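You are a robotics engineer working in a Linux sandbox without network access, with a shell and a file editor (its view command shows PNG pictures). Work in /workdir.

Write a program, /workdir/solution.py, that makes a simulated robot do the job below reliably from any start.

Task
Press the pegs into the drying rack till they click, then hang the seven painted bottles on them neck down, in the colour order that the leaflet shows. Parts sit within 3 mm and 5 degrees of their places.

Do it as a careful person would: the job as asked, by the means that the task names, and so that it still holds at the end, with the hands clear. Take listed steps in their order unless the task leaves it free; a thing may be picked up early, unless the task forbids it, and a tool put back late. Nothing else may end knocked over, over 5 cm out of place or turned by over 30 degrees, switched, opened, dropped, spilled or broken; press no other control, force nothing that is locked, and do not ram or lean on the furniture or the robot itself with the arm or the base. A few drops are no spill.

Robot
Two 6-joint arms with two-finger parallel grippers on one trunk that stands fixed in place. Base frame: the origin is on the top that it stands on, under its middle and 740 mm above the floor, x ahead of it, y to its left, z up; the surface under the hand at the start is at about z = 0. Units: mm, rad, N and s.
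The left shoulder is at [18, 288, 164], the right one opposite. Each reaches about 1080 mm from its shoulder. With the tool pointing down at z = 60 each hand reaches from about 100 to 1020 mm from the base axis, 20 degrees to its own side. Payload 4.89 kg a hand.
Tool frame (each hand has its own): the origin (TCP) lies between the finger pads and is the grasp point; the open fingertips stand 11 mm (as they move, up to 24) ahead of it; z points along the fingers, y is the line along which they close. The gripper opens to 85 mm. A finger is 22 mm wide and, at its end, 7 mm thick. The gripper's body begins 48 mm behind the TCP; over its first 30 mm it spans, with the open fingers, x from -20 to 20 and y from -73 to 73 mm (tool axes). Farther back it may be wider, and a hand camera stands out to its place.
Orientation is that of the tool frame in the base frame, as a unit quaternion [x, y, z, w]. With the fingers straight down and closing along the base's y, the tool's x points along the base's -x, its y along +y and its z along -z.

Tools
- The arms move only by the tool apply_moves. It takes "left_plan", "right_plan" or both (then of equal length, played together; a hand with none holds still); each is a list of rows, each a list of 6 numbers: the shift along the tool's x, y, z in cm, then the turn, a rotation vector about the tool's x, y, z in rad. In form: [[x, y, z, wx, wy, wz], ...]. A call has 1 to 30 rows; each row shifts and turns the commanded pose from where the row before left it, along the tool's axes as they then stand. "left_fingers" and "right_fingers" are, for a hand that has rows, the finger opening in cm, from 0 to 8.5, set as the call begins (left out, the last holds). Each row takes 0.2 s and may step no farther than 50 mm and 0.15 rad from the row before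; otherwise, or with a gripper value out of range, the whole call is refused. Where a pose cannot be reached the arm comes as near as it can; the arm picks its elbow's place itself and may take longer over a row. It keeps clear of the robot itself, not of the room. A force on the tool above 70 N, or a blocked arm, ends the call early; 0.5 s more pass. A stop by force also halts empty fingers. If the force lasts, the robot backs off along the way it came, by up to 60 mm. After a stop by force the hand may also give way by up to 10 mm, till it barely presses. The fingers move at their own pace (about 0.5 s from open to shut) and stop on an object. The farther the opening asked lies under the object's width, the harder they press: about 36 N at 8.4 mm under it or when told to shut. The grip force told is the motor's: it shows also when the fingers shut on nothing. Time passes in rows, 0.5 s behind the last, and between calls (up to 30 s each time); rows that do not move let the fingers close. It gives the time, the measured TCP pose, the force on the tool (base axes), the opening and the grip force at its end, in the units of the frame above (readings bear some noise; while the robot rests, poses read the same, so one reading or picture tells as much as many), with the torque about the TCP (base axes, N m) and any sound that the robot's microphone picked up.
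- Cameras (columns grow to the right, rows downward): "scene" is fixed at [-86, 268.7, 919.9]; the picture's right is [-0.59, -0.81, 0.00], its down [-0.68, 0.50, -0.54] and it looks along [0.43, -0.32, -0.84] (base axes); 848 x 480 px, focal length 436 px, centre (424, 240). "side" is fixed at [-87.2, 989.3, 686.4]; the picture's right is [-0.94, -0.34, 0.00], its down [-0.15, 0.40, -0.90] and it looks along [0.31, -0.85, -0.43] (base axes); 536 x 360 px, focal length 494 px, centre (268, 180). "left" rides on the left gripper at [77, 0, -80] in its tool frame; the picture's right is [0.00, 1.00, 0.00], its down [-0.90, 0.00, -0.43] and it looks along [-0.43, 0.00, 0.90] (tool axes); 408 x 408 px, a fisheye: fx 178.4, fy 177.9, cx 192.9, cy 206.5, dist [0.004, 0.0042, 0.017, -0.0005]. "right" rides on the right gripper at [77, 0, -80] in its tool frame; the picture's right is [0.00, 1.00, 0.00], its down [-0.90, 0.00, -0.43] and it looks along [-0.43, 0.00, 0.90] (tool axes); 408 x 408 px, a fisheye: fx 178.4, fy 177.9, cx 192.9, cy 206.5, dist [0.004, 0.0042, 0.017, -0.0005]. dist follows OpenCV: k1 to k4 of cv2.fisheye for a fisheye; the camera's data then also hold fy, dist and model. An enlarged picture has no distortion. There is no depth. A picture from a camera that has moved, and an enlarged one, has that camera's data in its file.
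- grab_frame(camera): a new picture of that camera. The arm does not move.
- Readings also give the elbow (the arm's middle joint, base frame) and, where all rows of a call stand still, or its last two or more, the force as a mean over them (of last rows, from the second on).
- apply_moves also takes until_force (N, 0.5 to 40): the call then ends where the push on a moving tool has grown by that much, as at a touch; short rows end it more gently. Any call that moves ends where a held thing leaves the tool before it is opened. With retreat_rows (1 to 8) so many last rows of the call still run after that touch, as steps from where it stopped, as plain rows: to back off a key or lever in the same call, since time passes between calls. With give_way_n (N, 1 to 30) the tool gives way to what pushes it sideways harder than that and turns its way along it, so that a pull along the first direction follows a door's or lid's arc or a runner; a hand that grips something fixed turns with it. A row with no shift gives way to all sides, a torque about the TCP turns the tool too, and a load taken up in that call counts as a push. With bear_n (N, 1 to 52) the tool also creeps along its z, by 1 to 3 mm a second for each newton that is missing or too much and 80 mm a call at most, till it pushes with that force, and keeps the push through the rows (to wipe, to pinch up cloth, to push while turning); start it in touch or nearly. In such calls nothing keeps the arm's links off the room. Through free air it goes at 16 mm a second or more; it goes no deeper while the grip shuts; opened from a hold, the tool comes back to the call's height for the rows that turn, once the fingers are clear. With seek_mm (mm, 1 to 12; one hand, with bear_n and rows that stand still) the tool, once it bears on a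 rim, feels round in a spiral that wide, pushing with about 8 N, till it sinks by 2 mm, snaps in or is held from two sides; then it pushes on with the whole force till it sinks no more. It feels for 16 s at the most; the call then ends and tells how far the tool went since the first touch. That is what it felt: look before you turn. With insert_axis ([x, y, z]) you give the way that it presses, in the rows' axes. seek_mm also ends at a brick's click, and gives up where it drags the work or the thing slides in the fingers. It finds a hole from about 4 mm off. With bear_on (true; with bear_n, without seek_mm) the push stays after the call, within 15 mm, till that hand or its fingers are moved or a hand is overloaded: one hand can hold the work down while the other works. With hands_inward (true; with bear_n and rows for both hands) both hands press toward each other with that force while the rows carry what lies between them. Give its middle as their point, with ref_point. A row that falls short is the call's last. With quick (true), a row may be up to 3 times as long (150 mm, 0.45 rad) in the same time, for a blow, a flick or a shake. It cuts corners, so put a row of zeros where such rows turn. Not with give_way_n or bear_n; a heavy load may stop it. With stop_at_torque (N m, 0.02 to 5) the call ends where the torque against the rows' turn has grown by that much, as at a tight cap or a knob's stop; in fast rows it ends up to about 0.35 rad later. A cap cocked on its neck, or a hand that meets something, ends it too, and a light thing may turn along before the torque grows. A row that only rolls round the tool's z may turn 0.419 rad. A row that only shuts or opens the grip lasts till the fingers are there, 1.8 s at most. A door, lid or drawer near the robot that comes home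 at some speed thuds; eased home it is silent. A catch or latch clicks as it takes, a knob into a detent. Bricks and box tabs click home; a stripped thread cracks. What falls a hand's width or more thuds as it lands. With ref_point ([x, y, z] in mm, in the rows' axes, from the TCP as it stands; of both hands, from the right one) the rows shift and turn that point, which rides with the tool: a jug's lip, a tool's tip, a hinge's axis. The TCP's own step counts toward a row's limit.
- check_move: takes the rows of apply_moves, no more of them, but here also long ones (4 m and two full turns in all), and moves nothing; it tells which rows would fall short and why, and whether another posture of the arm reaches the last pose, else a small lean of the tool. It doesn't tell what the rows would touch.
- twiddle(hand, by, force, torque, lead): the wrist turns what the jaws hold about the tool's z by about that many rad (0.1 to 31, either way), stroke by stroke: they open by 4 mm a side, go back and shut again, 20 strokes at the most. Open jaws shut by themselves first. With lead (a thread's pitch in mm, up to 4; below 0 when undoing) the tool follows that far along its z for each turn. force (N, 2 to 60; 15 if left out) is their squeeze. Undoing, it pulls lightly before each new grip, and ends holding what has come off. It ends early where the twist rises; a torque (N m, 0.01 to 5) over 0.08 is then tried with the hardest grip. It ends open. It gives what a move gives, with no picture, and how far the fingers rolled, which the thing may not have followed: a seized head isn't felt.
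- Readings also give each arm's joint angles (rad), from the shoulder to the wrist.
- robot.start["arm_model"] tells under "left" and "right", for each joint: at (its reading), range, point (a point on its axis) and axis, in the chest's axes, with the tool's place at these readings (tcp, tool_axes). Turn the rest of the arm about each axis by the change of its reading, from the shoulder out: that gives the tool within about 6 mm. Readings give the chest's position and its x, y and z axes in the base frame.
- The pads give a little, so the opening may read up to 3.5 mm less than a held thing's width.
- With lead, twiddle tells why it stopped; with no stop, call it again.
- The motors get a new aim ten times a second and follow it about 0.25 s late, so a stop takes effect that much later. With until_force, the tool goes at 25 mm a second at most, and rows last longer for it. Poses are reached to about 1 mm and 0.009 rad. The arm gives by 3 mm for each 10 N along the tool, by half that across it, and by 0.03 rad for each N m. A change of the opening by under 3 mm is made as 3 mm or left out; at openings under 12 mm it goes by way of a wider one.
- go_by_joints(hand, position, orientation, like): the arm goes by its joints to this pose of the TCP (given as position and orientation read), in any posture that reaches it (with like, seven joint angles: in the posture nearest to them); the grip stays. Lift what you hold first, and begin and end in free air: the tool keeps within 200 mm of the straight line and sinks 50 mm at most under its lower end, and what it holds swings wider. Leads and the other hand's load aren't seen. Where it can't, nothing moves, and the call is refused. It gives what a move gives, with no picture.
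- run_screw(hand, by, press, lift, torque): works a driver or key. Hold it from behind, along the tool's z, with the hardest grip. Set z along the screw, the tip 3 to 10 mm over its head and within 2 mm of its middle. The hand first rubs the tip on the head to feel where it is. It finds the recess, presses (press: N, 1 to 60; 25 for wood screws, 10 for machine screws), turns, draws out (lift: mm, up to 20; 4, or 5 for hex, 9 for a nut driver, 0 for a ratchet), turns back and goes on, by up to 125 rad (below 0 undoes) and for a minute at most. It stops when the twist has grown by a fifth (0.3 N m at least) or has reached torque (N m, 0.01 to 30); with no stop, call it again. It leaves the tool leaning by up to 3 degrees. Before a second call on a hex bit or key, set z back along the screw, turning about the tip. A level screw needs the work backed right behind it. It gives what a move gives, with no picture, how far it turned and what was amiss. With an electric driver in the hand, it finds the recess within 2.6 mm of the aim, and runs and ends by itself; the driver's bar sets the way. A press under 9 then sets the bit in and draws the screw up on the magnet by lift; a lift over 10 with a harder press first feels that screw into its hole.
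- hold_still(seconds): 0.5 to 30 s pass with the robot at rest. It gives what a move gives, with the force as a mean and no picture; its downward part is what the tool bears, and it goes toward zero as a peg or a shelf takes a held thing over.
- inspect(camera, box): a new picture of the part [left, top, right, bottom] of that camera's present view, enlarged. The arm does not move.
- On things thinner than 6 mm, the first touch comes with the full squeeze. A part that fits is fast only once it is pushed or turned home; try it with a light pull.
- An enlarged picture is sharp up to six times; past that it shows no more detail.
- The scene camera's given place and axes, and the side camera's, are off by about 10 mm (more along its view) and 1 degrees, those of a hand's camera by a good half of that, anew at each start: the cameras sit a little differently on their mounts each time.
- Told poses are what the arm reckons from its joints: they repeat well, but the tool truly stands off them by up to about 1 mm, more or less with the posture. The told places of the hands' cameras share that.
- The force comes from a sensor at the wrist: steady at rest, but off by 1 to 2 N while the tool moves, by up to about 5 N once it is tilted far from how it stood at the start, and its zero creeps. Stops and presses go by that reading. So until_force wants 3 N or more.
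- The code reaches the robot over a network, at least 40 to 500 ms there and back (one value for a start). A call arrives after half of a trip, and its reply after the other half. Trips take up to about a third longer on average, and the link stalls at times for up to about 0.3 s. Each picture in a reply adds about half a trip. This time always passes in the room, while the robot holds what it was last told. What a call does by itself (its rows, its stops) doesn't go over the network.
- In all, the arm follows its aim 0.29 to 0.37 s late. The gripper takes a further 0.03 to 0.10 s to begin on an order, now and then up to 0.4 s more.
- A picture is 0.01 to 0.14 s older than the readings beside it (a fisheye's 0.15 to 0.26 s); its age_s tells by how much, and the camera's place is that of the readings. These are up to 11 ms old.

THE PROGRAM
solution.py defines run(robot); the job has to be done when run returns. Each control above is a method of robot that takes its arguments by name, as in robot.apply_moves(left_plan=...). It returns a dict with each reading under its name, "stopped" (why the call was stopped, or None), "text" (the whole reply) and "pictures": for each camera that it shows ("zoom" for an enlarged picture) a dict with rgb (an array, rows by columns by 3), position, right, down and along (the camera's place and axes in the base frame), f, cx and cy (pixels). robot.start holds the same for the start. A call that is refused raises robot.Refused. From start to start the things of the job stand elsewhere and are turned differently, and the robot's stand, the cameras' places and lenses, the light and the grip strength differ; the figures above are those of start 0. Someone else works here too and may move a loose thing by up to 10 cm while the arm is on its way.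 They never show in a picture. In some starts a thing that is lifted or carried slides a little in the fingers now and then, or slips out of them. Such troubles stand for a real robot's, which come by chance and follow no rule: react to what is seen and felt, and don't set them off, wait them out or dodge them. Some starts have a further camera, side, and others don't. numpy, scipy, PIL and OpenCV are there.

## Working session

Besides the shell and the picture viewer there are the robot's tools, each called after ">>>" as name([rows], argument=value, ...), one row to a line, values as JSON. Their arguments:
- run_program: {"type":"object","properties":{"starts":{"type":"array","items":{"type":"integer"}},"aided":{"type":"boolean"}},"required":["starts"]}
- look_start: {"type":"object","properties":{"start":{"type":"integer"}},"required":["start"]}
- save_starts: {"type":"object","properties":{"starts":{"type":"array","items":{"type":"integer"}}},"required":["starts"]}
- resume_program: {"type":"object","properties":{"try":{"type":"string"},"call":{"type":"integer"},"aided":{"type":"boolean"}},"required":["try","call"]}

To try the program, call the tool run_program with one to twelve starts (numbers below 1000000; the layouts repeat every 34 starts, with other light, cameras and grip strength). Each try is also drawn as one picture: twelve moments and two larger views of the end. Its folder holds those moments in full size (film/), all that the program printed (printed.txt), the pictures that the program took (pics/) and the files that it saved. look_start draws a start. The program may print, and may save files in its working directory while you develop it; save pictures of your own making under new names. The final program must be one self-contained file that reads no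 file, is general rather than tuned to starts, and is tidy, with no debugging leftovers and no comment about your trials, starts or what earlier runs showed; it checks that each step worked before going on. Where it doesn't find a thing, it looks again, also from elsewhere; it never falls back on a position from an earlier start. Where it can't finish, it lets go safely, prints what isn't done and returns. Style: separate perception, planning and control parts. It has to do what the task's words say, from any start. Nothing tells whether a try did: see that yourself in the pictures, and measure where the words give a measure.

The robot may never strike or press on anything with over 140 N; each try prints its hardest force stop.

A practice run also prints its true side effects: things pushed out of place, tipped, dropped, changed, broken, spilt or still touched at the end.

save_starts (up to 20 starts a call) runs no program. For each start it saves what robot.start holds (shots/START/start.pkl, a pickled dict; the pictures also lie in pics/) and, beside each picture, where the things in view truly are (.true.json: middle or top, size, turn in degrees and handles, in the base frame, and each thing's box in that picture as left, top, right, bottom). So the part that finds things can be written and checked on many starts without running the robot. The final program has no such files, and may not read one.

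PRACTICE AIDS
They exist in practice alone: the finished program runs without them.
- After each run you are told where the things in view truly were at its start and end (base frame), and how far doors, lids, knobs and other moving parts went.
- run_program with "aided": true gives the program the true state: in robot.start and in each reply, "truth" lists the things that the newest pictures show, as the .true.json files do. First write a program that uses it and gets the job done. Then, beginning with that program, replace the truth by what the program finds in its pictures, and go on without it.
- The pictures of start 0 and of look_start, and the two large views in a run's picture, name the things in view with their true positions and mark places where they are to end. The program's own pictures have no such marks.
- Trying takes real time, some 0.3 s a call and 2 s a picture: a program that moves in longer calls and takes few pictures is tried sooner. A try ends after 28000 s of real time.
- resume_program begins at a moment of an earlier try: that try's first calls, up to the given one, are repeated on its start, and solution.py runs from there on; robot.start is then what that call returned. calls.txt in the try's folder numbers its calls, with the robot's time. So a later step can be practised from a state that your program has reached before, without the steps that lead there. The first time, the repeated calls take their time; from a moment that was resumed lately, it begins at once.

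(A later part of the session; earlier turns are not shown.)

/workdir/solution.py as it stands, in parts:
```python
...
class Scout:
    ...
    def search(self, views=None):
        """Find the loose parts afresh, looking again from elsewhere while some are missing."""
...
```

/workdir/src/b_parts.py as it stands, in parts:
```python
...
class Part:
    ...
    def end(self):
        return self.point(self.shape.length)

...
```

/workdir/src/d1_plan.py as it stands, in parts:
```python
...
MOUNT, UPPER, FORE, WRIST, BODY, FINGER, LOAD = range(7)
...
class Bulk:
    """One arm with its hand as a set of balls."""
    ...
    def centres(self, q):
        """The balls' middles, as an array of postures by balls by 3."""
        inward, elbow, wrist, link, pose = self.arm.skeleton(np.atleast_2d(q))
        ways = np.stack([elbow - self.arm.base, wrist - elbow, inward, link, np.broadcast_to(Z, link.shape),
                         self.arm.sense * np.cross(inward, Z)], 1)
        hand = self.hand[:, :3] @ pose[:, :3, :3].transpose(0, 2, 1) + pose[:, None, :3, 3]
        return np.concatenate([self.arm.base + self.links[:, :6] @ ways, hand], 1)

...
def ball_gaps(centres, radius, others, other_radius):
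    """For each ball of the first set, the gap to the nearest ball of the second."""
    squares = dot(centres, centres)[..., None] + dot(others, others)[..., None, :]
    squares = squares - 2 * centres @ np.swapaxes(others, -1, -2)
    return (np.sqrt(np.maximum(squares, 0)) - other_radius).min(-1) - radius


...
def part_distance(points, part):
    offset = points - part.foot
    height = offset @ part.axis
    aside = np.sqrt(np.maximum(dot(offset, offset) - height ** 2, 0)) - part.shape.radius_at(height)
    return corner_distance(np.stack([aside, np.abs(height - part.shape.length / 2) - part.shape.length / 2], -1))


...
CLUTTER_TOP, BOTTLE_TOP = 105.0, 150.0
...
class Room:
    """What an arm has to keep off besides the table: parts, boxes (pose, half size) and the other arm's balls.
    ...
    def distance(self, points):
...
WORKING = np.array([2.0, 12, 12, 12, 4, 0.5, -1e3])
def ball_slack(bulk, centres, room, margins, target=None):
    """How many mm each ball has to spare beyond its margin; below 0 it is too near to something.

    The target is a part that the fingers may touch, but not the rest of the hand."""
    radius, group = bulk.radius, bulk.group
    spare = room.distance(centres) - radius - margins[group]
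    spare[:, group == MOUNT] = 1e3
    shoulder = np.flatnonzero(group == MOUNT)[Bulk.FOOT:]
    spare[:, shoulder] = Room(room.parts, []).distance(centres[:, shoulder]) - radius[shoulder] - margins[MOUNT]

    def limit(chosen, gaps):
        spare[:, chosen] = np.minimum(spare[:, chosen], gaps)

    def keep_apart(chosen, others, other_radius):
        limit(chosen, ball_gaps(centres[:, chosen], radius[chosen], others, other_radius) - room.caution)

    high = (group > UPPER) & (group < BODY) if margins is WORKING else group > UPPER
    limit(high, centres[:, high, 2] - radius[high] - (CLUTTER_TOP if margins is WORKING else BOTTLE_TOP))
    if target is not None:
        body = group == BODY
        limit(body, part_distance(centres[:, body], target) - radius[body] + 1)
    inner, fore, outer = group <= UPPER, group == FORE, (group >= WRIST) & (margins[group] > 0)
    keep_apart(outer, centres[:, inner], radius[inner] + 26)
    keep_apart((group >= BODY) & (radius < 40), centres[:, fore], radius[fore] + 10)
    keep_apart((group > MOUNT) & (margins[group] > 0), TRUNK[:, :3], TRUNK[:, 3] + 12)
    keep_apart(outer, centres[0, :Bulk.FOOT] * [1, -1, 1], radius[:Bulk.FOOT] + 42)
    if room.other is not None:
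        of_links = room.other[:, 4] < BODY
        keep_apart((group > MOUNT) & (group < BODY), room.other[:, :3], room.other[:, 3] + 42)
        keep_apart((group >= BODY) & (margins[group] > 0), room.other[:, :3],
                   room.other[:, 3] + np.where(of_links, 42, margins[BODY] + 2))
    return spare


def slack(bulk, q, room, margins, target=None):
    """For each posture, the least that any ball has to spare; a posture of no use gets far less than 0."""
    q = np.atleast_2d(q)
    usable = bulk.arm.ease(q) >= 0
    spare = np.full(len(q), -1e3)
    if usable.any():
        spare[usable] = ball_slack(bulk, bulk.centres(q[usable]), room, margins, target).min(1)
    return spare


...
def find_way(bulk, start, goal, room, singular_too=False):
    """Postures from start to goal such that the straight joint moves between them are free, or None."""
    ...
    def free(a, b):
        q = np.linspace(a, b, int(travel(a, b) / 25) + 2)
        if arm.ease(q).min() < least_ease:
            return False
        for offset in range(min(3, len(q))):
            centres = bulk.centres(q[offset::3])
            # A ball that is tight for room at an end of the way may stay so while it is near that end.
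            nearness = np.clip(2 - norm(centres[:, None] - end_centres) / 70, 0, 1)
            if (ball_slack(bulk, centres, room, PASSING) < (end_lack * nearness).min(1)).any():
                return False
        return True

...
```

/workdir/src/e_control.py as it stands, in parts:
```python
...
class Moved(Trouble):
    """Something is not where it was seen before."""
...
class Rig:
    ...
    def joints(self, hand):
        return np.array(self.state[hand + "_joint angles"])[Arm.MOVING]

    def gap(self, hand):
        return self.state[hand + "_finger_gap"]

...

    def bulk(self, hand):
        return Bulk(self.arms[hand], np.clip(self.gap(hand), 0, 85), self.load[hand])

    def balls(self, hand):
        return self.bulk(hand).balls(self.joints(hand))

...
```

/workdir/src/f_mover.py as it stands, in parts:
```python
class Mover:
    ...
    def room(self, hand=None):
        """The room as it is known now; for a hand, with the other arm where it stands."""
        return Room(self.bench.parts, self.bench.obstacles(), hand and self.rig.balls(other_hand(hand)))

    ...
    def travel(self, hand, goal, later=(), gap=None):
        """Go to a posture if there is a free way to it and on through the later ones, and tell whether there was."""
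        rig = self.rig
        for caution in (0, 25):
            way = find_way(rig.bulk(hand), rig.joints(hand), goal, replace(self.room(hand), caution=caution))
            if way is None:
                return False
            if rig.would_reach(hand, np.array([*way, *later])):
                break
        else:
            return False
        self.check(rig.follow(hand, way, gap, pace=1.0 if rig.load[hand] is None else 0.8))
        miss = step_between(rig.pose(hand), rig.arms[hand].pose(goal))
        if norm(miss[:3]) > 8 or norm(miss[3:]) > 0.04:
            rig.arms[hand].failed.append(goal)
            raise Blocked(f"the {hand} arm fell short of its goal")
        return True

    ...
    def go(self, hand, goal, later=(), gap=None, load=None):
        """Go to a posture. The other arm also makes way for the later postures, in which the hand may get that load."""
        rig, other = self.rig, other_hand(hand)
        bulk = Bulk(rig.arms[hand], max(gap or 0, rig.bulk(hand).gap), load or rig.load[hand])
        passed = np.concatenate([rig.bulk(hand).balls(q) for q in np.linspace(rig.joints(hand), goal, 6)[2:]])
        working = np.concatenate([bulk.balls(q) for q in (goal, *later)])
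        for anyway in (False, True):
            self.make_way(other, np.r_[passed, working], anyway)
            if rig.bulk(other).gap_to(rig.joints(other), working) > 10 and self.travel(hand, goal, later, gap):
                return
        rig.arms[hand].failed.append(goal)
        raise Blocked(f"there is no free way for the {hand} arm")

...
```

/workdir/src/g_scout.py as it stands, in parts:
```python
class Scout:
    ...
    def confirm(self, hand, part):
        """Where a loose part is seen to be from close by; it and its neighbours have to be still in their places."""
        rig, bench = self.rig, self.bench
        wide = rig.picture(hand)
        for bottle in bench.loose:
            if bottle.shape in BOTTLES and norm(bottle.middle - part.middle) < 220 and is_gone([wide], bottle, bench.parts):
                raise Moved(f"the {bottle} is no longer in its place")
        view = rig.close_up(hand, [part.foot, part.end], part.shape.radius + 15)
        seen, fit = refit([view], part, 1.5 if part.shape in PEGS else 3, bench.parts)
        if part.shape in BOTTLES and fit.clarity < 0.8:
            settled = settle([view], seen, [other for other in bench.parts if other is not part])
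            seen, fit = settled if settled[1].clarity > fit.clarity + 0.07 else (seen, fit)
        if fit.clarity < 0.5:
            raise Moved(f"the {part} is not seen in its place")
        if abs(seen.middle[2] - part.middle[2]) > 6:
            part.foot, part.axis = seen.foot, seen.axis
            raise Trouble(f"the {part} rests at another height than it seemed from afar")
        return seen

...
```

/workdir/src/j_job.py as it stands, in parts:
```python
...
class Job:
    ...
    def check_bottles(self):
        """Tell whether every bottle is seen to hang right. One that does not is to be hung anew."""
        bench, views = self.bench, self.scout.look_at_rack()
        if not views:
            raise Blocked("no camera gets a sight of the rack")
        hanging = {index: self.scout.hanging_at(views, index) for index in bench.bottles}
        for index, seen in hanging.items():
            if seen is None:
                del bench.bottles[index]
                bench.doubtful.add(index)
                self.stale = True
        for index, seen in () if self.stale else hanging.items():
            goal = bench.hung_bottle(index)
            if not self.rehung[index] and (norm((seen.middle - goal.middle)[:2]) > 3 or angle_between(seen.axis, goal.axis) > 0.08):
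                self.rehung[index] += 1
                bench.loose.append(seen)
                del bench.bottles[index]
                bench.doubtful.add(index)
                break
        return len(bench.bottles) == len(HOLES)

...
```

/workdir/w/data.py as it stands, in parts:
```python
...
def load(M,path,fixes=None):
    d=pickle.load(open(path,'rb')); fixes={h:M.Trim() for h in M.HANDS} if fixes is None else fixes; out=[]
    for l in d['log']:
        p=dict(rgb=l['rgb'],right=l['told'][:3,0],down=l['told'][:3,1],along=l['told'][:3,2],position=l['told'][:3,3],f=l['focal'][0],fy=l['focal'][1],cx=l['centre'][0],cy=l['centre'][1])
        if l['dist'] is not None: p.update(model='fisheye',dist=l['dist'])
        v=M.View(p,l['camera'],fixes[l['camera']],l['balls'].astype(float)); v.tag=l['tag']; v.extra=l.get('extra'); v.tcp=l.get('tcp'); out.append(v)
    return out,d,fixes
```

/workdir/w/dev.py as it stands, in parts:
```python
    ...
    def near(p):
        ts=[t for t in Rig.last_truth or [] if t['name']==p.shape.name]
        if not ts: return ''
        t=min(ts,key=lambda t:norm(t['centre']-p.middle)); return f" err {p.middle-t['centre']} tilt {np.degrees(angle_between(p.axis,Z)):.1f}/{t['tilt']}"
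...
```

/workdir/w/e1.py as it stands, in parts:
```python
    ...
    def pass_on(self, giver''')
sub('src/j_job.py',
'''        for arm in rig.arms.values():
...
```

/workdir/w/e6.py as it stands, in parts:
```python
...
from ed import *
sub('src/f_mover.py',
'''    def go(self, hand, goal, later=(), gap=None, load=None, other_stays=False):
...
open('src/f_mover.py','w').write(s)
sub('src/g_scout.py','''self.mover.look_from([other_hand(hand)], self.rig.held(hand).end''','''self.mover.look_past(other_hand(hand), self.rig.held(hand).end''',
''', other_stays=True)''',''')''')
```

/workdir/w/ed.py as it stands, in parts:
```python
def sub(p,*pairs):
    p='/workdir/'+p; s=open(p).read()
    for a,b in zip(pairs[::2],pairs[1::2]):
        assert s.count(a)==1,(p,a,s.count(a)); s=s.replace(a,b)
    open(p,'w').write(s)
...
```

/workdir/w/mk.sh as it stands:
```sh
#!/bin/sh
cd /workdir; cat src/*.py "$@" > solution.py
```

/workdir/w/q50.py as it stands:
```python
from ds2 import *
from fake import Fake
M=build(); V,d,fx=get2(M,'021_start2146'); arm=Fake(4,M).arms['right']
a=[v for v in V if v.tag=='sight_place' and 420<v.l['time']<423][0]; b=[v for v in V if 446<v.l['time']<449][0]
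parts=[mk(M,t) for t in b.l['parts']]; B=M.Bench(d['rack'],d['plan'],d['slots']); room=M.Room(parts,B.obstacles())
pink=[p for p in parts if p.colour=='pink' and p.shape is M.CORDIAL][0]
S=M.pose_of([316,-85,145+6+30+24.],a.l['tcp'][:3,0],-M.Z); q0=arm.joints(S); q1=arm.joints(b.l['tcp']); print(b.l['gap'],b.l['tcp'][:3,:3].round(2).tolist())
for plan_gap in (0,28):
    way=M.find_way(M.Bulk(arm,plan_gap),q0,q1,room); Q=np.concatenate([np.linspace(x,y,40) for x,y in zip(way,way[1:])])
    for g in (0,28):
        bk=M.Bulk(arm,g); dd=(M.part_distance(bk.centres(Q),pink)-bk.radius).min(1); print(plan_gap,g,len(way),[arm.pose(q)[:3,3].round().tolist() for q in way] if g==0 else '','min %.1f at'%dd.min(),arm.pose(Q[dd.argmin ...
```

```bash
cd /workdir/w; python - <<'E'
from ed import sub,between
sub('src/d1_plan.py',
'''    """How many mm each ball has to spare beyond its margin; below 0 it is too near to something.

    The target is a part that the fingers may touch, but not the rest of the hand."""
    radius, group = bulk.radius, bulk.group
    spare = room.distance(centres) - radius - margins[group]
    spare[:, group == MOUNT] = 1e3
    shoulder = np.flatnonzero(group == MOUNT)[Bulk.FOOT:]
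    spare[:, shoulder] = Room(room.parts, []).distance(centres[:, shoulder]) - radius[shoulder] - margins[MOUNT]

    def limit(chosen, gaps):
        spare[:, chosen] = np.minimum(spare[:, chosen], gaps)

    def keep_apart(chosen, others, other_radius):
        limit(chosen, ball_gaps(centres[:, chosen], radius[chosen], others, other_radius) - room.caution)

    high = (group > UPPER) & (group < BODY) if margins is WORKING else group > UPPER
    limit(high, centres[:, high, 2] - radius[high] - (CLUTTER_TOP if margins is WORKING else BOTTLE_TOP))
    if target is not None:
        body = group == BODY
        limit(body, part_distance(centres[:, body], target) - radius[body] + 1)
''','''    """How many mm each ball has to spare beyond its margin, from the known things, over those that may stand about
    unknown, and from the robot itself: an array of postures by these three by balls. Below 0 it is too near.

    The target is a part that the fingers may touch, but not the rest of the hand."""
    radius, group = bulk.radius, bulk.group
    known, unknown, itself = np.full((3,) + centres.shape[:2], 1e3)
    moving, shoulder = group > MOUNT, np.flatnonzero(group == MOUNT)[Bulk.FOOT:]
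    known[:, moving] = room.distance(centres[:, moving]) - radius[moving] - margins[group[moving]]
    known[:, shoulder] = Room(room.parts, []).distance(centres[:, shoulder]) - radius[shoulder] - margins[MOUNT]
    if target is not None:
        body = group == BODY
        known[:, body] = np.minimum(known[:, body], part_distance(centres[:, body], target) - radius[body] + 1)
    high = (group > UPPER) & (group < BODY) if margins is WORKING else group > UPPER
    unknown[:, high] = centres[:, high, 2] - radius[high] - (CLUTTER_TOP if margins is WORKING else BOTTLE_TOP)

    def keep_apart(chosen, others, other_radius):
        gaps = ball_gaps(centres[:, chosen], radius[chosen], others, other_radius) - room.caution
        itself[:, chosen] = np.minimum(itself[:, chosen], gaps)

''',
'''margins[BODY] + 2))
    return spare
''','''margins[BODY] + 2))
    return np.stack([known, unknown, itself], 1)
''',
'''room, margins, target).min(1)
''','''room, margins, target).min((1, 2))
''',
'''(end_lack * nearness).min(1)).any():''','''(end_lack * nearness[:, :, None]).min(1)).any():''',
'''may stay so while it is near that end.''','''may stay so, in the same respect, while it is near that end.''')
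sub('src/f_mover.py',
'''        rig = self.rig
        for caution in (0, 25):
            way = find_way(rig.bulk(hand), rig.joints(hand), goal''','''        rig = self.rig
        for caution in (0, 25):
            way = find_way(rig.bulk(hand, gap), rig.joints(hand), goal''',
'''        bulk = Bulk(rig.arms[hand], max(gap or 0, rig.bulk(hand).gap), load or rig.load[hand])''',
'''        bulk = Bulk(rig.arms[hand], rig.bulk(hand, gap).gap, load or rig.load[hand])''')
sub('src/e_control.py','''    def bulk(self, hand):
        return Bulk(self.arms[hand], np.clip(self.gap(hand), 0, 85), self.load[hand])
''','''    def bulk(self, hand, gap=None):
        """The arm as it is, or as wide as it gets when the fingers go to that opening."""
        return Bulk(self.arms[hand], np.clip(max(self.gap(hand), gap or 0), 0, 85), self.load[hand])
''')
sub('src/g_scout.py','''        if fit.clarity < 0.5:
            raise Moved(f"the {part} is not seen''','''        if fit.clarity < (0.59 if part.fallen_peg else 0.5):
            raise Moved(f"the {part} is not seen''')
sub('src/j_job.py','''[:2]) > 3 or angle''','''[:2]) > 2.6 or angle''')
E
grep -n "ball_slack" ../src/*.py | cut -c1-120; ./mk.sh; python q50.py; (python t9.py $(seq 0 2 32) > o1.txt 2>&1 &) ; timeout 560 python t9.py $(seq 1 2 33) > o2.txt 2>&1; cat o1.txt o2.txt | cut -c1-260
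```

```text
../src/d1_plan.py:202:def ball_slack(bulk, centres, room, margins, target=None):
../src/d1_plan.py:241:        spare[usable] = ball_slack(bulk, bulk.centres(q[usable]), room, margins, target).min((1, 2
../src/d1_plan.py:274:    end_lack = np.minimum(ball_slack(bulk, end_centres, room, PASSING) - 1, 0)
../src/d1_plan.py:285:            if (ball_slack(bulk, centres, room, PASSING) < (end_lack * nearness[:, :, None]).min(1
35.1 [[-0.99, -0.15, -0.03], [-0.16, 0.97, 0.17], [0.0, 0.18, -0.98]]
0 0 3 [[316.0, -85.0, 205.0], [317.0, -363.0, 172.0], [317.0, -363.0, 112.0]] min 31.3 at [ 338. -308.  189.] end 46.5
0 28 3  min 26.9 at [ 339. -302.  191.] end 41.2
28 0 4 [[316.0, -85.0, 205.0], [355.0, -160.0, 238.0], [351.0, -342.0, 177.0], [317.0, -363.0, 112.0]] min 26.3 at [ 354. -331.  183.] end 46.5
28 28 4  min 21.7 at [ 347. -346.  167.] end 41.2
0 758 287 33 [5, 5, 3] OK
2 758 285 23 [5, 5, 2] OK
4 739 282 26 [5, 5, 3] OK
6 790 292 29 [5, 5, 3] OK
8 761 285 42 [5, 5, 3] OK
10 775 290 24 [5, 5, 3] OK
12 745 285 23 [5, 5, 3] OK
14 759 283 19 [5, 5, 3] OK
16 798 294 29 [5, 5, 3] OK
18 754 287 25 [5, 5, 3] OK
20 784 290 34 [5, 5, 3] OK
22 772 290 24 [5, 5, 3] OK
24 748 280 16 [5, 5, 3] OK
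26 781 289 20 [5, 5, 3] OK
28 782 291 23 [5, 5, 3] OK
30 773 283 15 [5, 5, 3] OK
1 749 286 21 [5, 5, 3] OK
3 763 286 19 [5, 5, 3] OK
5 753 284 19 [5, 5, 3] OK
7 758 286 28 [5, 5, 3] OK
9 747 285 25 [5, 5, 3] OK
11 778 290 30 [5, 5, 3] OK
13 796 294 31 [5, 5, 3] OK
15 784 290 29 [5, 5, 3] OK
17 784 290 45 [5, 5, 3] OK
19 763 290 26 [5, 5, 3] OK
21 731 279 19 [5, 5, 3] OK
23 773 289 20 [5, 5, 3] OK
25 785 291 22 [5, 5, 3] OK
27 788 293 21 [5, 5, 3] OK
29 790 292 22 [5, 5, 3] OK
31 749 282 15 [5, 5, 3] OK
33 748 283 15 [5, 5, 3] OK
```

```bash
cd /workdir; tail -1 w/o1.txt; w/mk.sh; cp solution.py w/solution_022.py; python - <<'E'
import ast,re,collections
s=open('solution.py').read(); t=ast.parse(s)
defs=[n.name for n in ast.walk(t) if isinstance(n,(ast.FunctionDef,ast.ClassDef))]+[x.id for n in t.body if isinstance(n,ast.Assign) for tg in n.targets for x in ast.walk(tg) if isinstance(x,ast.Name)]
print('unused',[d for d in defs if len(re.findall(r'\b'+d+r'\b',s))<2])
print('lines',len(s.split('\n')),'longest',max(map(len,s.split('\n'))))
print([l.strip()[:100] for l in s.split('\n') if re.search(r'open\(|pickle|truth|imwrite|print\(',l)])
import solution
E
grep -n "#" solution.py | grep -v "====" | cut -c1-150
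```

```text
30 773 283 15 [5, 5, 3] OK
unused ['run', '__str__']
lines 2514 longest 141
['print(f"Trying again: {trouble}.")', 'print(f"Setback: {trouble}.")', 'print(f"The hands are not clear: {trouble}.")', 'print("Not done: " + "; ".join(undone) + "." if undone else "All pegs are pressed home and all bottl', 'print(f"Stopping: {error}.")']
90:# The things of the job
124:# The places in the rack's frame (x toward the row of three), each row from the left, with what belongs there.
131:# The leaflet leans back. Its plan of the rack, drawn to a scale, lies so far up it and to the right of its middle.
246:# Perception: pictures and their geometry
361:# Perception: the rack's holes, and the hand cameras' mounts
448:# Perception: laying known outlines on a picture's edges
610:    # The search starts wide on blurred edges and narrows, most in those directions in which the outline moves most.
611:    # Points that are alone in telling some direction, such as those at a peg's tip, count more.
646:# Perception: finding the parts and reading the leaflet
794:    # Unlike a row of pegs, a long straight edge shows between the slots too.
837:        # The grain and the edges of wooden things look like the sides of a peg that lies on them, but have no ends.
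963:# Planning: the arms' kinematics and bulk, the room, and ways through it
1072:        # Each row: share of the upper arm, of the forearm, mm inward, along the wrist link, up, ahead, radius, group.
1156:# The room that each group of balls is to have around it: in passing, and on the straight last stretch to a part.
1242:            # A ball that is tight for room at an end of the way may stay so, in the same respect, while it is near that end.
1305:# Planning: grips, and how the hands get at a part and pass it on
1432:    # For a fallen peg the fingertips feel their way right down to what it lies on, so the room is judged a little higher.
1591:# Control: moves, grips and pictures
2265:            # A peg that has slid in the fingers also stops early, but then the hole holds it back.
2356:# The job
```

>>> run_program(starts=[2062,2063,2064,2065,2066,2067,2068,2069,2070,2071,2072,2073])

```text
start 2062: the program ran to its end; ended at 1444 s after 721 calls; force stops 1, the hardest at 70 N; side effects: none; picture: runs/022_start2062/film.png
truly, at the start (base frame, mm): mini bottle middle [426.0, 58.0, 20.0], turned -3.0 degrees; mini bottle middle [292.0, -401.0, 19.0], turned 0.0 degrees; mini bottle middle [217.0, -59.0, 59.0], turned -5.0 degrees; mini bottle middle [292.0, -193.0, 59.0], turned 27.0 degrees; cordial bottle middle [373.0, -287.0, 74.0], turned 89.0 degrees; cordial bottle middle [330.0, -103.0, 74.0], turned -2.0 degrees; cordial bottle middle [415.0, -391.0, 65.0], turned -140.0 degrees; short peg middle [460.0, -49.0, 80.0], turned -90.0 degrees; short peg middle [460.0, -133.0, 80.0], turned -90.0 degrees; short peg middle [460.0, -175.0, 80.0], turned -90.0 degrees; short peg middle [460.0, -301.0, 80.0], turned -90.0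 degrees; long peg middle [460.0, -91.0, 95.0], turned -90.0 degrees; long peg middle [460.0, -217.0, 95.0], turned -90.0 degrees; long peg middle [460.0, -259.0, 95.0], turned -90.0 degrees; drying rack leaflet middle [608.0, 105.0, 133.0], turned -89.0 degrees; bottle board middle [350.0, -175.0, 22.0], turned -90.0 degrees
truly, at the end (base frame, mm): mini bottle middle [244.0, 269.0, 98.0], turned 3.0 degrees; mini bottle middle [245.0, 200.0, 98.0], turned -151.0 degrees; mini bottle middle [244.0, 130.0, 98.0], turned -110.0 degrees; mini bottle middle [245.0, 60.0, 98.0], turned 107.0 degrees; cordial bottle middle [317.0, 234.0, 113.0], turned 105.0 degrees; cordial bottle middle [315.0, 165.0, 113.0], turned 167.0 degrees; cordial bottle middle [317.0, 96.0, 113.0], turned -88.0 degrees; short peg middle [244.0, 200.0, 75.0], turned -74.0 degrees; short peg middle [244.0, 130.0, 75.0], turned -76.0 degrees; short peg middle [244.0, 60.0, 75.0], turned -91.0 degrees; short peg middle [244.0, 270.0, 75.0], turned -45.0 degrees; long peg middle [316.0, 95.0, 90.0], turned -176.0 degrees; long peg middle [316.0, 165.0, 90.0], turned -46.0 degrees; long peg middle [316.0, 235.0, 90.0], turned -32.0 degrees; drying rack middle [280.0, 165.0, 14.0], turned -90.0 degrees; fingertip dauber middle [432.0, 325.0, 50.0], turned -90.0 degrees
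Setback: the long peg is not felt in its hole.
Setback: the white mini bottle rests at another height than it seemed from afar.
Setback: the pink mini bottle rests at another height than it seemed from afar.
All pegs are pressed home and all bottles hang.

start 2063: the program ran to its end; ended at 963 s after 480 calls; force stops 0; side effects: none; picture: runs/022_start2063/film.png
truly, at the start (base frame, mm): mini bottle middle [276.0, -571.0, 59.0], turned -45.0 degrees; mini bottle middle [233.0, -680.0, 59.0], turned -80.0 degrees; mini bottle middle [229.0, -384.0, 59.0], turned 30.0 degrees; mini bottle middle [241.0, -463.0, 59.0], turned 12.0 degrees; cordial bottle middle [524.0, -710.0, 65.0], turned 40.0 degrees; cordial bottle middle [363.0, -394.0, 74.0], turned -134.0 degrees; cordial bottle middle [344.0, -679.0, 74.0], turned 130.0 degrees; short peg middle [460.0, -399.0, 80.0], turned -90.0 degrees; short peg middle [460.0, -483.0, 80.0], turned -90.0 degrees; short peg middle [460.0, -525.0, 80.0], turned -90.0 degrees; short peg middle [460.0, -651.0, 80.0], turned -90.0 degrees; long peg middle [460.0, -441.0, 95.0], turned -90.0 degrees; long peg middle [460.0, -567.0, 95.0], turned -90.0 degrees; long peg middle [460.0, -609.0, 95.0], turned -90.0 degrees; fingertip dauber middle [432.0, -25.0, 50.0], turned -90.0 degrees; drying rack leaflet middle [631.0, -257.0, 133.0], turned -91.0 degrees
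truly, at the end (base frame, mm): mini bottle middle [244.0, -290.0, 98.0], turned 92.0 degrees; mini bottle middle [244.0, -150.0, 98.0], turned 137.0 degrees; mini bottle middle [243.0, -220.0, 98.0], turned 120.0 degrees; mini bottle middle [244.0, -82.0, 98.0], turned -42.0 degrees; cordial bottle middle [315.0, -116.0, 113.0], turned 50.0 degrees; cordial bottle middle [316.0, -185.0, 113.0], turned -106.0 degrees; cordial bottle middle [318.0, -254.0, 113.0], turned -85.0 degrees; short peg middle [244.0, -80.0, 75.0], turned -30.0 degrees; short peg middle [244.0, -150.0, 75.0], turned -34.0 degrees; short peg middle [244.0, -220.0, 75.0], turned -46.0 degrees; short peg middle [244.0, -290.0, 75.0], turned -45.0 degrees; long peg middle [316.0, -185.0, 90.0], turned -45.0 degrees; long peg middle [316.0, -255.0, 90.0], turned -50.0 degrees; long peg middle [316.0, -115.0, 90.0], turned -18.0 degrees; drying rack middle [280.0, -185.0, 14.0], turned -90.0 degrees; fingertip dauber middle [432.0, -25.0, 50.0], turned -90.0 degrees
All pegs are pressed home and all bottles hang.

start 2064: the program ran to its end; ended at 1018 s after 604 calls; force stops 0; side effects: none; picture: runs/022_start2064/film.png
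truly, at the start (base frame, mm): mini bottle middle [227.0, -595.0, 59.0], turned -163.0 degrees; mini bottle middle [222.0, -674.0, 59.0], turned -163.0 degrees; mini bottle middle [262.0, -389.0, 59.0], turned 34.0 degrees; mini bottle middle [274.0, -473.0, 59.0], turned 156.0 degrees; cordial bottle middle [368.0, -645.0, 74.0], turned -76.0 degrees; cordial bottle middle [347.0, -386.0, 74.0], turned -111.0 degrees; cordial bottle middle [395.0, -558.0, 74.0], turned -38.0 degrees; short peg middle [460.0, -399.0, 80.0], turned -90.0 degrees; short peg middle [460.0, -483.0, 80.0], turned -90.0 degrees; short peg middle [460.0, -525.0, 80.0], turned -90.0 degrees; short peg middle [460.0, -651.0, 80.0], turned -90.0 degrees; long peg middle [460.0, -441.0, 95.0], turned -90.0 degrees; long peg middle [460.0, -567.0, 95.0], turned -90.0 degrees; long peg middle [460.0, -609.0, 95.0], turned -90.0 degrees; fingertip dauber middle [432.0, -25.0, 50.0], turned -90.0 degrees; bottle board middle [350.0, -525.0, 22.0], turned -90.0 degrees
truly, at the end (base frame, mm): mini bottle middle [244.0, -290.0, 98.0], turned -167.0 degrees; mini bottle middle [244.0, -150.0, 98.0], turned -138.0 degrees; mini bottle middle [244.0, -220.0, 98.0], turned -124.0 degrees; mini bottle middle [244.0, -80.0, 98.0], turned 84.0 degrees; cordial bottle middle [314.0, -255.0, 113.0], turned 150.0 degrees; cordial bottle middle [317.0, -185.0, 113.0], turned -146.0 degrees; cordial bottle middle [315.0, -115.0, 113.0], turned 127.0 degrees; short peg middle [244.0, -80.0, 75.0], turned -31.0 degrees; short peg middle [244.0, -150.0, 75.0], turned -32.0 degrees; short peg middle [244.0, -220.0, 75.0], turned -44.0 degrees; short peg middle [244.0, -290.0, 75.0], turned -45.0 degrees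; long peg middle [316.0, -185.0, 90.0], turned -45.0 degrees; long peg middle [316.0, -255.0, 90.0], turned -47.0 degrees; long peg middle [316.0, -115.0, 90.0], turned -17.0 degrees; drying rack middle [280.0, -185.0, 14.0], turned -90.0 degrees; fingertip dauber middle [432.0, -25.0, 50.0], turned -90.0 degrees
Setback: the short peg is not seen in its place.
Setback: the short peg is not seen in its place.
All pegs are pressed home and all bottles hang.

start 2065: the program ran to its end; ended at 1059 s after 481 calls; force stops 1, the hardest at 70 N; side effects: none; picture: runs/022_start2065/film.png
truly, at the start (base frame, mm): mini bottle middle [224.0, -424.0, 59.0], turned 147.0 degrees; mini bottle middle [233.0, -502.0, 59.0], turned 4.0 degrees; mini bottle middle [91.0, -206.0, 20.0], turned 89.0 degrees; mini bottle middle [200.0, -334.0, 59.0], turned -90.0 degrees; cordial bottle middle [354.0, -455.0, 74.0], turned -96.0 degrees; cordial bottle middle [222.0, -231.0, 74.0], turned 109.0 degrees; cordial bottle middle [487.0, -388.0, 65.0], turned 144.0 degrees; short peg middle [410.0, -249.0, 80.0], turned -90.0 degrees; short peg middle [410.0, -333.0, 80.0], turned -90.0 degrees; short peg middle [410.0, -375.0, 80.0], turned -90.0 degrees; short peg middle [410.0, -501.0, 80.0], turned -90.0 degrees; long peg middle [410.0, -291.0, 95.0], turned -90.0 degrees; long peg middle [410.0, -417.0, 95.0], turned -90.0 degrees; long peg middle [410.0, -459.0, 95.0], turned -90.0 degrees; drying rack leaflet middle [557.0, -82.0, 133.0], turned -90.0 degrees; fingertip dauber middle [381.0, 125.0, 50.0], turned -90.0 degrees
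truly, at the end (base frame, mm): mini bottle middle [193.0, -140.0, 98.0], turned 109.0 degrees; mini bottle middle [192.0, 0.0, 98.0], turned -124.0 degrees; mini bottle middle [194.0, -70.0, 98.0], turned -169.0 degrees; mini bottle middle [194.0, 71.0, 98.0], turned -122.0 degrees; cordial bottle middle [265.0, -106.0, 113.0], turned -160.0 degrees; cordial bottle middle [266.0, -34.0, 113.0], turned 85.0 degrees; cordial bottle middle [266.0, 35.0, 113.0], turned -13.0 degrees; short peg middle [194.0, 70.0, 75.0], turned -30.0 degrees; short peg middle [194.0, 0.0, 75.0], turned -28.0 degrees; short peg middle [194.0, -70.0, 75.0], turned -28.0 degrees; short peg middle [194.0, -140.0, 75.0], turned 177.0 degrees; long peg middle [266.0, 35.0, 90.0], turned -45.0 degrees; long peg middle [266.0, -35.0, 90.0], turned -29.0 degrees; long peg middle [266.0, -105.0, 90.0], turned -29.0 degrees; drying rack middle [230.0, -35.0, 14.0], turned -90.0 degrees; drying rack leaflet middle [557.0, -82.0, 133.0], turned -90.0 degrees
All pegs are pressed home and all bottles hang.

start 2066: the program ran to its end; ended at 1083 s after 510 calls; force stops 0; side effects: none; picture: runs/022_start2066/film.png
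truly, at the start (base frame, mm): mini bottle middle [287.0, -249.0, 59.0], turned -89.0 degrees; mini bottle middle [397.0, -80.0, 59.0], turned -152.0 degrees; mini bottle middle [253.0, -74.0, 59.0], turned 71.0 degrees; mini bottle middle [318.0, -315.0, 59.0], turned 151.0 degrees; cordial bottle middle [337.0, -440.0, 65.0], turned -119.0 degrees; cordial bottle middle [257.0, -157.0, 74.0], turned -165.0 degrees; cordial bottle middle [370.0, -238.0, 74.0], turned 8.0 degrees; short peg middle [460.0, -99.0, 80.0], turned -90.0 degrees; short peg middle [460.0, -183.0, 80.0], turned -90.0 degrees; short peg middle [460.0, -225.0, 80.0], turned -90.0 degrees; short peg middle [460.0, -351.0, 80.0], turned -90.0 degrees; long peg middle [460.0, -141.0, 95.0], turned -90.0 degrees; long peg middle [460.0, -267.0, 95.0], turned -90.0 degrees; long peg middle [460.0, -309.0, 95.0], turned -90.0 degrees; drying rack leaflet middle [622.0, 22.0, 133.0], turned -91.0 degrees; bottle board middle [350.0, -225.0, 22.0], turned -90.0 degrees
truly, at the end (base frame, mm): mini bottle middle [244.0, 220.0, 98.0], turned -106.0 degrees; mini bottle middle [244.0, 150.0, 98.0], turned 5.0 degrees; mini bottle middle [245.0, 81.0, 98.0], turned 155.0 degrees; mini bottle middle [245.0, 10.0, 98.0], turned -76.0 degrees; cordial bottle middle [317.0, 46.0, 113.0], turned -121.0 degrees; cordial bottle middle [317.0, 116.0, 113.0], turned 0.0 degrees; cordial bottle middle [317.0, 186.0, 113.0], turned 160.0 degrees; short peg middle [244.0, 220.0, 75.0], turned -43.0 degrees; short peg middle [244.0, 151.0, 75.0], turned -44.0 degrees; short peg middle [244.0, 81.0, 75.0], turned -45.0 degrees; short peg middle [244.0, 11.0, 75.0], turned -30.0 degrees; long peg middle [316.0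, 185.0, 90.0], turned -61.0 degrees; long peg middle [316.0, 116.0, 90.0], turned -43.0 degrees; long peg middle [316.0, 45.0, 90.0], turned -45.0 degrees; fingertip dauber middle [431.0, 275.0, 50.0], turned -90.0 degrees; drying rack leaflet middle [622.0, 22.0, 133.0], turned -91.0 degrees
All pegs are pressed home and all bottles hang.

start 2067: the program ran to its end; ended at 1126 s after 611 calls; force stops 0; side effects: none; picture: runs/022_start2067/film.png
truly, at the start (base frame, mm): mini bottle middle [227.0, -125.0, 59.0], turned 85.0 degrees; mini bottle middle [301.0, -113.0, 59.0], turned -43.0 degrees; mini bottle middle [248.0, -203.0, 59.0], turned 165.0 degrees; mini bottle middle [281.0, -42.0, 59.0], turned -38.0 degrees; cordial bottle middle [371.0, -302.0, 65.0], turned 95.0 degrees; cordial bottle middle [374.0, 34.0, 74.0], turned -50.0 degrees; cordial bottle middle [524.0, -91.0, 65.0], turned 180.0 degrees; short peg middle [460.0, 51.0, 80.0], turned -90.0 degrees; short peg middle [460.0, -33.0, 80.0], turned -90.0 degrees; short peg middle [460.0, -75.0, 80.0], turned -90.0 degrees; short peg middle [460.0, -201.0, 80.0], turned -90.0 degrees; long peg middle [460.0, 9.0, 95.0], turned -90.0 degrees; long peg middle [460.0, -117.0, 95.0], turned -90.0 degrees; long peg middle [460.0, -159.0, 95.0], turned -90.0 degrees; drying rack leaflet middle [613.0, 218.0, 133.0], turned -92.0 degrees; fingertip dauber middle [432.0, 425.0, 50.0], turned -90.0 degrees
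truly, at the end (base frame, mm): mini bottle middle [244.0, 161.0, 98.0], turned 156.0 degrees; mini bottle middle [245.0, 301.0, 98.0], turned -96.0 degrees; mini bottle middle [244.0, 230.0, 98.0], turned 30.0 degrees; mini bottle middle [244.0, 369.0, 98.0], turned -65.0 degrees; cordial bottle middle [316.0, 194.0, 113.0], turned 82.0 degrees; cordial bottle middle [316.0, 265.0, 113.0], turned -100.0 degrees; cordial bottle middle [317.0, 337.0, 113.0], turned 45.0 degrees; short peg middle [244.0, 230.0, 75.0], turned -76.0 degrees; short peg middle [244.0, 160.0, 75.0], turned -92.0 degrees; short peg middle [244.0, 370.0, 75.0], turned -105.0 degrees; short peg middle [244.0, 300.0, 75.0], turned -28.0 degrees; long peg middle [316.0, 335.0, 90.0], turned -45.0 degrees; long peg middle [316.0, 265.0, 90.0], turned -62.0 degrees; long peg middle [316.0, 195.0, 90.0], turned -60.0 degrees; drying rack leaflet middle [613.0, 218.0, 133.0], turned -92.0 degrees; drying rack middle [280.0, 265.0, 14.0], turned -90.0 degrees
Setback: the black cordial bottle has left the right hand.
All pegs are pressed home and all bottles hang.

start 2068: the program ran to its end; ended at 884 s after 476 calls; force stops 0; side effects: none; picture: runs/022_start2068/film.png
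truly, at the start (base frame, mm): mini bottle middle [255.0, -183.0, 59.0], turned -81.0 degrees; mini bottle middle [223.0, -100.0, 59.0], turned -10.0 degrees; mini bottle middle [261.0, -258.0, 59.0], turned -179.0 degrees; mini bottle middle [293.0, -22.0, 59.0], turned -96.0 degrees; cordial bottle middle [437.0, -407.0, 65.0], turned -22.0 degrees; cordial bottle middle [182.0, -194.0, 74.0], turned -23.0 degrees; cordial bottle middle [284.0, -388.0, 65.0], turned -1.0 degrees; short peg middle [410.0, -49.0, 80.0], turned -90.0 degrees; short peg middle [410.0, -133.0, 80.0], turned -90.0 degrees; short peg middle [410.0, -175.0, 80.0], turned -90.0 degrees; short peg middle [410.0, -301.0, 80.0], turned -90.0 degrees; long peg middle [410.0, -91.0, 95.0], turned -90.0 degrees; long peg middle [410.0, -217.0, 95.0], turned -90.0 degrees; long peg middle [410.0, -259.0, 95.0], turned -90.0 degrees; drying rack leaflet middle [560.0, 36.0, 133.0], turned -89.0 degrees; bottle board middle [300.0, -175.0, 22.0], turned -90.0 degrees
truly, at the end (base frame, mm): mini bottle middle [193.0, 271.0, 98.0], turned -39.0 degrees; mini bottle middle [194.0, 201.0, 98.0], turned -110.0 degrees; mini bottle middle [193.0, 130.0, 98.0], turned -45.0 degrees; mini bottle middle [194.0, 61.0, 98.0], turned -100.0 degrees; cordial bottle middle [267.0, 95.0, 113.0], turned 157.0 degrees; cordial bottle middle [267.0, 164.0, 113.0], turned -157.0 degrees; cordial bottle middle [266.0, 236.0, 113.0], turned -164.0 degrees; short peg middle [194.0, 200.0, 75.0], turned -60.0 degrees; short peg middle [194.0, 130.0, 75.0], turned -44.0 degrees; short peg middle [194.0, 60.0, 75.0], turned -43.0 degrees; short peg middle [194.0, 270.0, 75.0], turned -16.0 degrees; long peg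 middle [266.0, 235.0, 90.0], turned -61.0 degrees; long peg middle [266.0, 165.0, 90.0], turned -45.0 degrees; long peg middle [266.0, 95.0, 90.0], turned -45.0 degrees; drying rack leaflet middle [560.0, 36.0, 133.0], turned -89.0 degrees; drying rack middle [230.0, 165.0, 14.0], turned -90.0 degrees
All pegs are pressed home and all bottles hang.

start 2069: the program ran to its end; ended at 1042 s after 561 calls; force stops 0; side effects: none; picture: runs/022_start2069/film.png
truly, at the start (base frame, mm): mini bottle middle [288.0, -82.0, 59.0], turned -122.0 degrees; mini bottle middle [275.0, -270.0, 59.0], turned -128.0 degrees; mini bottle middle [264.0, -14.0, 59.0], turned 115.0 degrees; mini bottle middle [211.0, -93.0, 59.0], turned 46.0 degrees; cordial bottle middle [376.0, -246.0, 74.0], turned 165.0 degrees; cordial bottle middle [341.0, 6.0, 74.0], turned 134.0 degrees; cordial bottle middle [398.0, -90.0, 74.0], turned -120.0 degrees; short peg middle [460.0, 1.0, 80.0], turned -90.0 degrees; short peg middle [460.0, -83.0, 80.0], turned -90.0 degrees; short peg middle [460.0, -125.0, 80.0], turned -90.0 degrees; short peg middle [460.0, -251.0, 80.0], turned -90.0 degrees; long peg middle [460.0, -41.0, 95.0], turned -90.0 degrees; long peg middle [460.0, -167.0, 95.0], turned -90.0 degrees; long peg middle [460.0, -209.0, 95.0], turned -90.0 degrees; drying rack leaflet middle [622.0, 161.0, 133.0], turned -93.0 degrees; fingertip dauber middle [432.0, 375.0, 50.0], turned -90.0 degrees
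truly, at the end (base frame, mm): mini bottle middle [243.0, 110.0, 98.0], turned 6.0 degrees; mini bottle middle [244.0, 250.0, 98.0], turned -53.0 degrees; mini bottle middle [243.0, 180.0, 98.0], turned 121.0 degrees; mini bottle middle [243.0, 321.0, 98.0], turned 164.0 degrees; cordial bottle middle [316.0, 145.0, 113.0], turned 30.0 degrees; cordial bottle middle [316.0, 215.0, 113.0], turned 69.0 degrees; cordial bottle middle [316.0, 283.0, 113.0], turned -44.0 degrees; short peg middle [244.0, 250.0, 75.0], turned -60.0 degrees; short peg middle [244.0, 180.0, 75.0], turned -58.0 degrees; short peg middle [244.0, 110.0, 75.0], turned -59.0 degrees; short peg middle [244.0, 320.0, 75.0], turned -31.0 degrees; long peg middle [316.0, 285.0, 90.0], turned -60.0 degrees; long peg middle [316.0, 215.0, 90.0], turned -45.0 degrees; long peg middle [316.0, 145.0, 90.0], turned -45.0 degrees; drying rack middle [280.0, 215.0, 14.0], turned -90.0 degrees; bottle board middle [348.0, -126.0, 22.0], turned -90.0 degrees
Setback: the pink mini bottle is no longer in its place.
All pegs are pressed home and all bottles hang.

start 2070: the program ran to its end; ended at 916 s after 508 calls; force stops 0; side effects: none; picture: runs/022_start2070/film.png
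truly, at the start (base frame, mm): mini bottle middle [200.0, -416.0, 59.0], turned -90.0 degrees; mini bottle middle [237.0, -525.0, 59.0], turned -161.0 degrees; mini bottle middle [170.0, -267.0, 59.0], turned -89.0 degrees; mini bottle middle [200.0, -334.0, 59.0], turned -90.0 degrees; cordial bottle middle [358.0, -498.0, 74.0], turned -42.0 degrees; cordial bottle middle [273.0, -244.0, 74.0], turned 51.0 degrees; cordial bottle middle [485.0, -467.0, 65.0], turned 38.0 degrees; short peg middle [410.0, -249.0, 80.0], turned -90.0 degrees; short peg middle [410.0, -333.0, 80.0], turned -90.0 degrees; short peg middle [410.0, -375.0, 80.0], turned -90.0 degrees; short peg middle [410.0, -501.0, 80.0], turned -90.0 degrees; long peg middle [410.0, -291.0, 95.0], turned -90.0 degrees; long peg middle [410.0, -417.0, 95.0], turned -90.0 degrees; long peg middle [410.0, -459.0, 95.0], turned -90.0 degrees; drying rack leaflet middle [580.0, -148.0, 133.0], turned -91.0 degrees; bottle board middle [300.0, -375.0, 22.0], turned -90.0 degrees
truly, at the end (base frame, mm): mini bottle middle [194.0, -140.0, 98.0], turned 179.0 degrees; mini bottle middle [195.0, 0.0, 98.0], turned -62.0 degrees; mini bottle middle [195.0, -70.0, 98.0], turned -151.0 degrees; mini bottle middle [195.0, 70.0, 98.0], turned -120.0 degrees; cordial bottle middle [266.0, -105.0, 113.0], turned 131.0 degrees; cordial bottle middle [266.0, -34.0, 113.0], turned 115.0 degrees; cordial bottle middle [267.0, 35.0, 113.0], turned 68.0 degrees; short peg middle [194.0, 70.0, 75.0], turned -29.0 degrees; short peg middle [194.0, 0.0, 75.0], turned -29.0 degrees; short peg middle [194.0, -70.0, 75.0], turned 165.0 degrees; short peg middle [194.0, -140.0, 75.0], turned -62.0 degrees; long peg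 middle [266.0, 35.0, 90.0], turned -46.0 degrees; long peg middle [266.0, -35.0, 90.0], turned 149.0 degrees; long peg middle [266.0, -105.0, 90.0], turned 133.0 degrees; bottle board middle [299.0, -375.0, 22.0], turned -90.0 degrees; fingertip dauber middle [382.0, 125.0, 50.0], turned -90.0 degrees
All pegs are pressed home and all bottles hang.

start 2071: the program ran to its end; ended at 900 s after 468 calls; force stops 0; side effects: none; picture: runs/022_start2071/film.png
truly, at the start (base frame, mm): mini bottle middle [218.0, -453.0, 59.0], turned 6.0 degrees; mini bottle middle [284.0, -570.0, 59.0], turned -146.0 degrees; mini bottle middle [250.0, -302.0, 59.0], turned -90.0 degrees; mini bottle middle [254.0, -359.0, 59.0], turned 77.0 degrees; cordial bottle middle [402.0, -450.0, 74.0], turned 43.0 degrees; cordial bottle middle [354.0, -362.0, 74.0], turned 56.0 degrees; cordial bottle middle [369.0, -640.0, 65.0], turned 74.0 degrees; short peg middle [460.0, -299.0, 80.0], turned -90.0 degrees; short peg middle [460.0, -383.0, 80.0], turned -90.0 degrees; short peg middle [460.0, -425.0, 80.0], turned -90.0 degrees; short peg middle [460.0, -551.0, 80.0], turned -90.0 degrees; long peg middle [460.0, -341.0, 95.0], turned -90.0 degrees; long peg middle [460.0, -467.0, 95.0], turned -90.0 degrees; long peg middle [460.0, -509.0, 95.0], turned -90.0 degrees; drying rack leaflet middle [611.0, -140.0, 133.0], turned -91.0 degrees; fingertip dauber middle [432.0, 75.0, 50.0], turned -90.0 degrees
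truly, at the end (base frame, mm): mini bottle middle [245.0, -191.0, 98.0], turned 130.0 degrees; mini bottle middle [243.0, -50.0, 98.0], turned -138.0 degrees; mini bottle middle [244.0, -120.0, 98.0], turned -135.0 degrees; mini bottle middle [244.0, 20.0, 98.0], turned 133.0 degrees; cordial bottle middle [317.0, -15.0, 113.0], turned 76.0 degrees; cordial bottle middle [316.0, -85.0, 113.0], turned 64.0 degrees; cordial bottle middle [316.0, -154.0, 113.0], turned -13.0 degrees; short peg middle [244.0, 20.0, 75.0], turned -30.0 degrees; short peg middle [244.0, -120.0, 75.0], turned -30.0 degrees; short peg middle [244.0, -190.0, 75.0], turned -38.0 degrees; long peg middle [316.0, -15.0, 90.0], turned -41.0 degrees; long peg middle [316.0, -85.0, 90.0], turned -31.0 degrees; long peg middle [316.0, -155.0, 90.0], turned -31.0 degrees; drying rack middle [280.0, -85.0, 14.0], turned -90.0 degrees; bottle board middle [351.0, -425.0, 22.0], turned -90.0 degrees; fingertip dauber middle [432.0, 75.0, 50.0], turned -90.0 degrees
All pegs are pressed home and all bottles hang.

start 2072: the program ran to its end; ended at 1122 s after 620 calls; force stops 0; side effects: none; picture: runs/022_start2072/film.png
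truly, at the start (base frame, mm): mini bottle middle [137.0, -81.0, 20.0], turned -88.0 degrees; mini bottle middle [282.0, -65.0, 59.0], turned 85.0 degrees; mini bottle middle [495.0, 141.0, 50.0], turned 0.0 degrees; mini bottle middle [288.0, -171.0, 59.0], turned 7.0 degrees; cordial bottle middle [534.0, -27.0, 65.0], turned 19.0 degrees; cordial bottle middle [364.0, 69.0, 74.0], turned -67.0 degrees; cordial bottle middle [380.0, -145.0, 74.0], turned 30.0 degrees; short peg middle [446.0, 104.0, 80.0], turned -88.0 degrees; short peg middle [449.0, 20.0, 80.0], turned -88.0 degrees; short peg middle [451.0, -22.0, 80.0], turned -88.0 degrees; short peg middle [455.0, -148.0, 80.0], turned -88.0 degrees; long peg middle [447.0, 62.0, 95.0], turned -88.0 degrees; long peg middle [452.0, -64.0, 95.0], turned -88.0 degrees; long peg middle [454.0, -106.0, 95.0], turned -88.0 degrees; drying rack leaflet middle [624.0, 265.0, 133.0], turned -90.0 degrees; fingertip dauber middle [432.0, 475.0, 50.0], turned -90.0 degrees
truly, at the end (base frame, mm): mini bottle middle [137.0, -81.0, 20.0], turned -88.0 degrees; mini bottle middle [281.0, -66.0, 59.0], turned 85.0 degrees; mini bottle middle [495.0, 141.0, 50.0], turned 0.0 degrees; mini bottle middle [287.0, -172.0, 59.0], turned 7.0 degrees; cordial bottle middle [534.0, -27.0, 65.0], turned 19.0 degrees; cordial bottle middle [363.0, 68.0, 74.0], turned -66.0 degrees; cordial bottle middle [379.0, -145.0, 74.0], turned 30.0 degrees; short peg middle [244.0, 210.0, 75.0], turned -88.0 degrees; short peg middle [244.0, 420.0, 75.0], turned -178.0 degrees; short peg middle [370.0, 383.0, 5.0], turned 178.0 degrees; short peg middle [244.0, 350.0, 75.0], turned -28.0 degrees; long peg middle [316.0, 315.0, 90.0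], turned -53.0 degrees; long peg middle [316.0, 385.0, 90.0], turned -29.0 degrees; long peg middle [316.0, 245.0, 90.0], turned -63.0 degrees; bottle board middle [339.0, -27.0, 22.0], turned -88.0 degrees
Setback: the short peg has left the left hand.
Setback: the short peg is not seen in its place.
Setback: no part that is wanted next is in reach.
Setback: no part that is wanted next is in reach.
Setback: no part that is wanted next is in reach.
Stopping: there were too many setbacks in a row.
Not done: the short peg for place 6 is not pressed home; the cordial bottle for place 1 is not hung; the cordial bottle for place 2 is not hung; the cordial bottle for place 3 is not hung; the mini bottle for place 4 is not hung; the mini bottle for place 5 is not hung; the mini bottle for place 6 is not hung; the mini bottle for place 7 is not hung.

start 2073: the program ran to its end; ended at 961 s after 468 calls; force stops 0; side effects: none; picture: runs/022_start2073/film.png
truly, at the start (base frame, mm): mini bottle middle [361.0, -318.0, 59.0], turned 3.0 degrees; mini bottle middle [152.0, -609.0, 20.0], turned -3.0 degrees; mini bottle middle [208.0, -457.0, 59.0], turned 158.0 degrees; mini bottle middle [363.0, -248.0, 59.0], turned -83.0 degrees; cordial bottle middle [305.0, -607.0, 65.0], turned 41.0 degrees; cordial bottle middle [191.0, -365.0, 74.0], turned 75.0 degrees; cordial bottle middle [304.0, -444.0, 74.0], turned 82.0 degrees; short peg middle [410.0, -249.0, 80.0], turned -90.0 degrees; short peg middle [410.0, -333.0, 80.0], turned -90.0 degrees; short peg middle [410.0, -375.0, 80.0], turned -90.0 degrees; short peg middle [410.0, -501.0, 80.0], turned -90.0 degrees; long peg middle [410.0, -291.0, 95.0], turned -90.0 degrees; long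 peg middle [410.0, -417.0, 95.0], turned -90.0 degrees; long peg middle [410.0, -459.0, 95.0], turned -90.0 degrees; drying rack leaflet middle [574.0, -120.0, 133.0], turned -87.0 degrees; bottle board middle [300.0, -375.0, 22.0], turned -90.0 degrees
truly, at the end (base frame, mm): mini bottle middle [194.0, -140.0, 98.0], turned 102.0 degrees; mini bottle middle [195.0, 0.0, 98.0], turned 4.0 degrees; mini bottle middle [194.0, -70.0, 98.0], turned 95.0 degrees; mini bottle middle [193.0, 71.0, 98.0], turned -97.0 degrees; cordial bottle middle [266.0, 35.0, 113.0], turned 18.0 degrees; cordial bottle middle [265.0, -34.0, 113.0], turned 45.0 degrees; cordial bottle middle [265.0, -105.0, 113.0], turned -6.0 degrees; short peg middle [194.0, 70.0, 75.0], turned -30.0 degrees; short peg middle [194.0, 0.0, 75.0], turned -31.0 degrees; short peg middle [194.0, -70.0, 75.0], turned -30.0 degrees; short peg middle [194.0, -140.0, 75.0], turned -165.0 degrees; long peg middle [266.0, 35.0, 90.0], turned -45.0 degrees; long peg middle [266.0, -35.0, 90.0], turned -29.0 degrees; long peg middle [266.0, -105.0, 90.0], turned 104.0 degrees; drying rack middle [230.0, -35.0, 14.0], turned -90.0 degrees; bottle board middle [298.0, -374.0, 22.0], turned -90.0 degrees
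Setback: the white mini bottle rests at another height than it seemed from afar.
All pegs are pressed home and all bottles hang.
```

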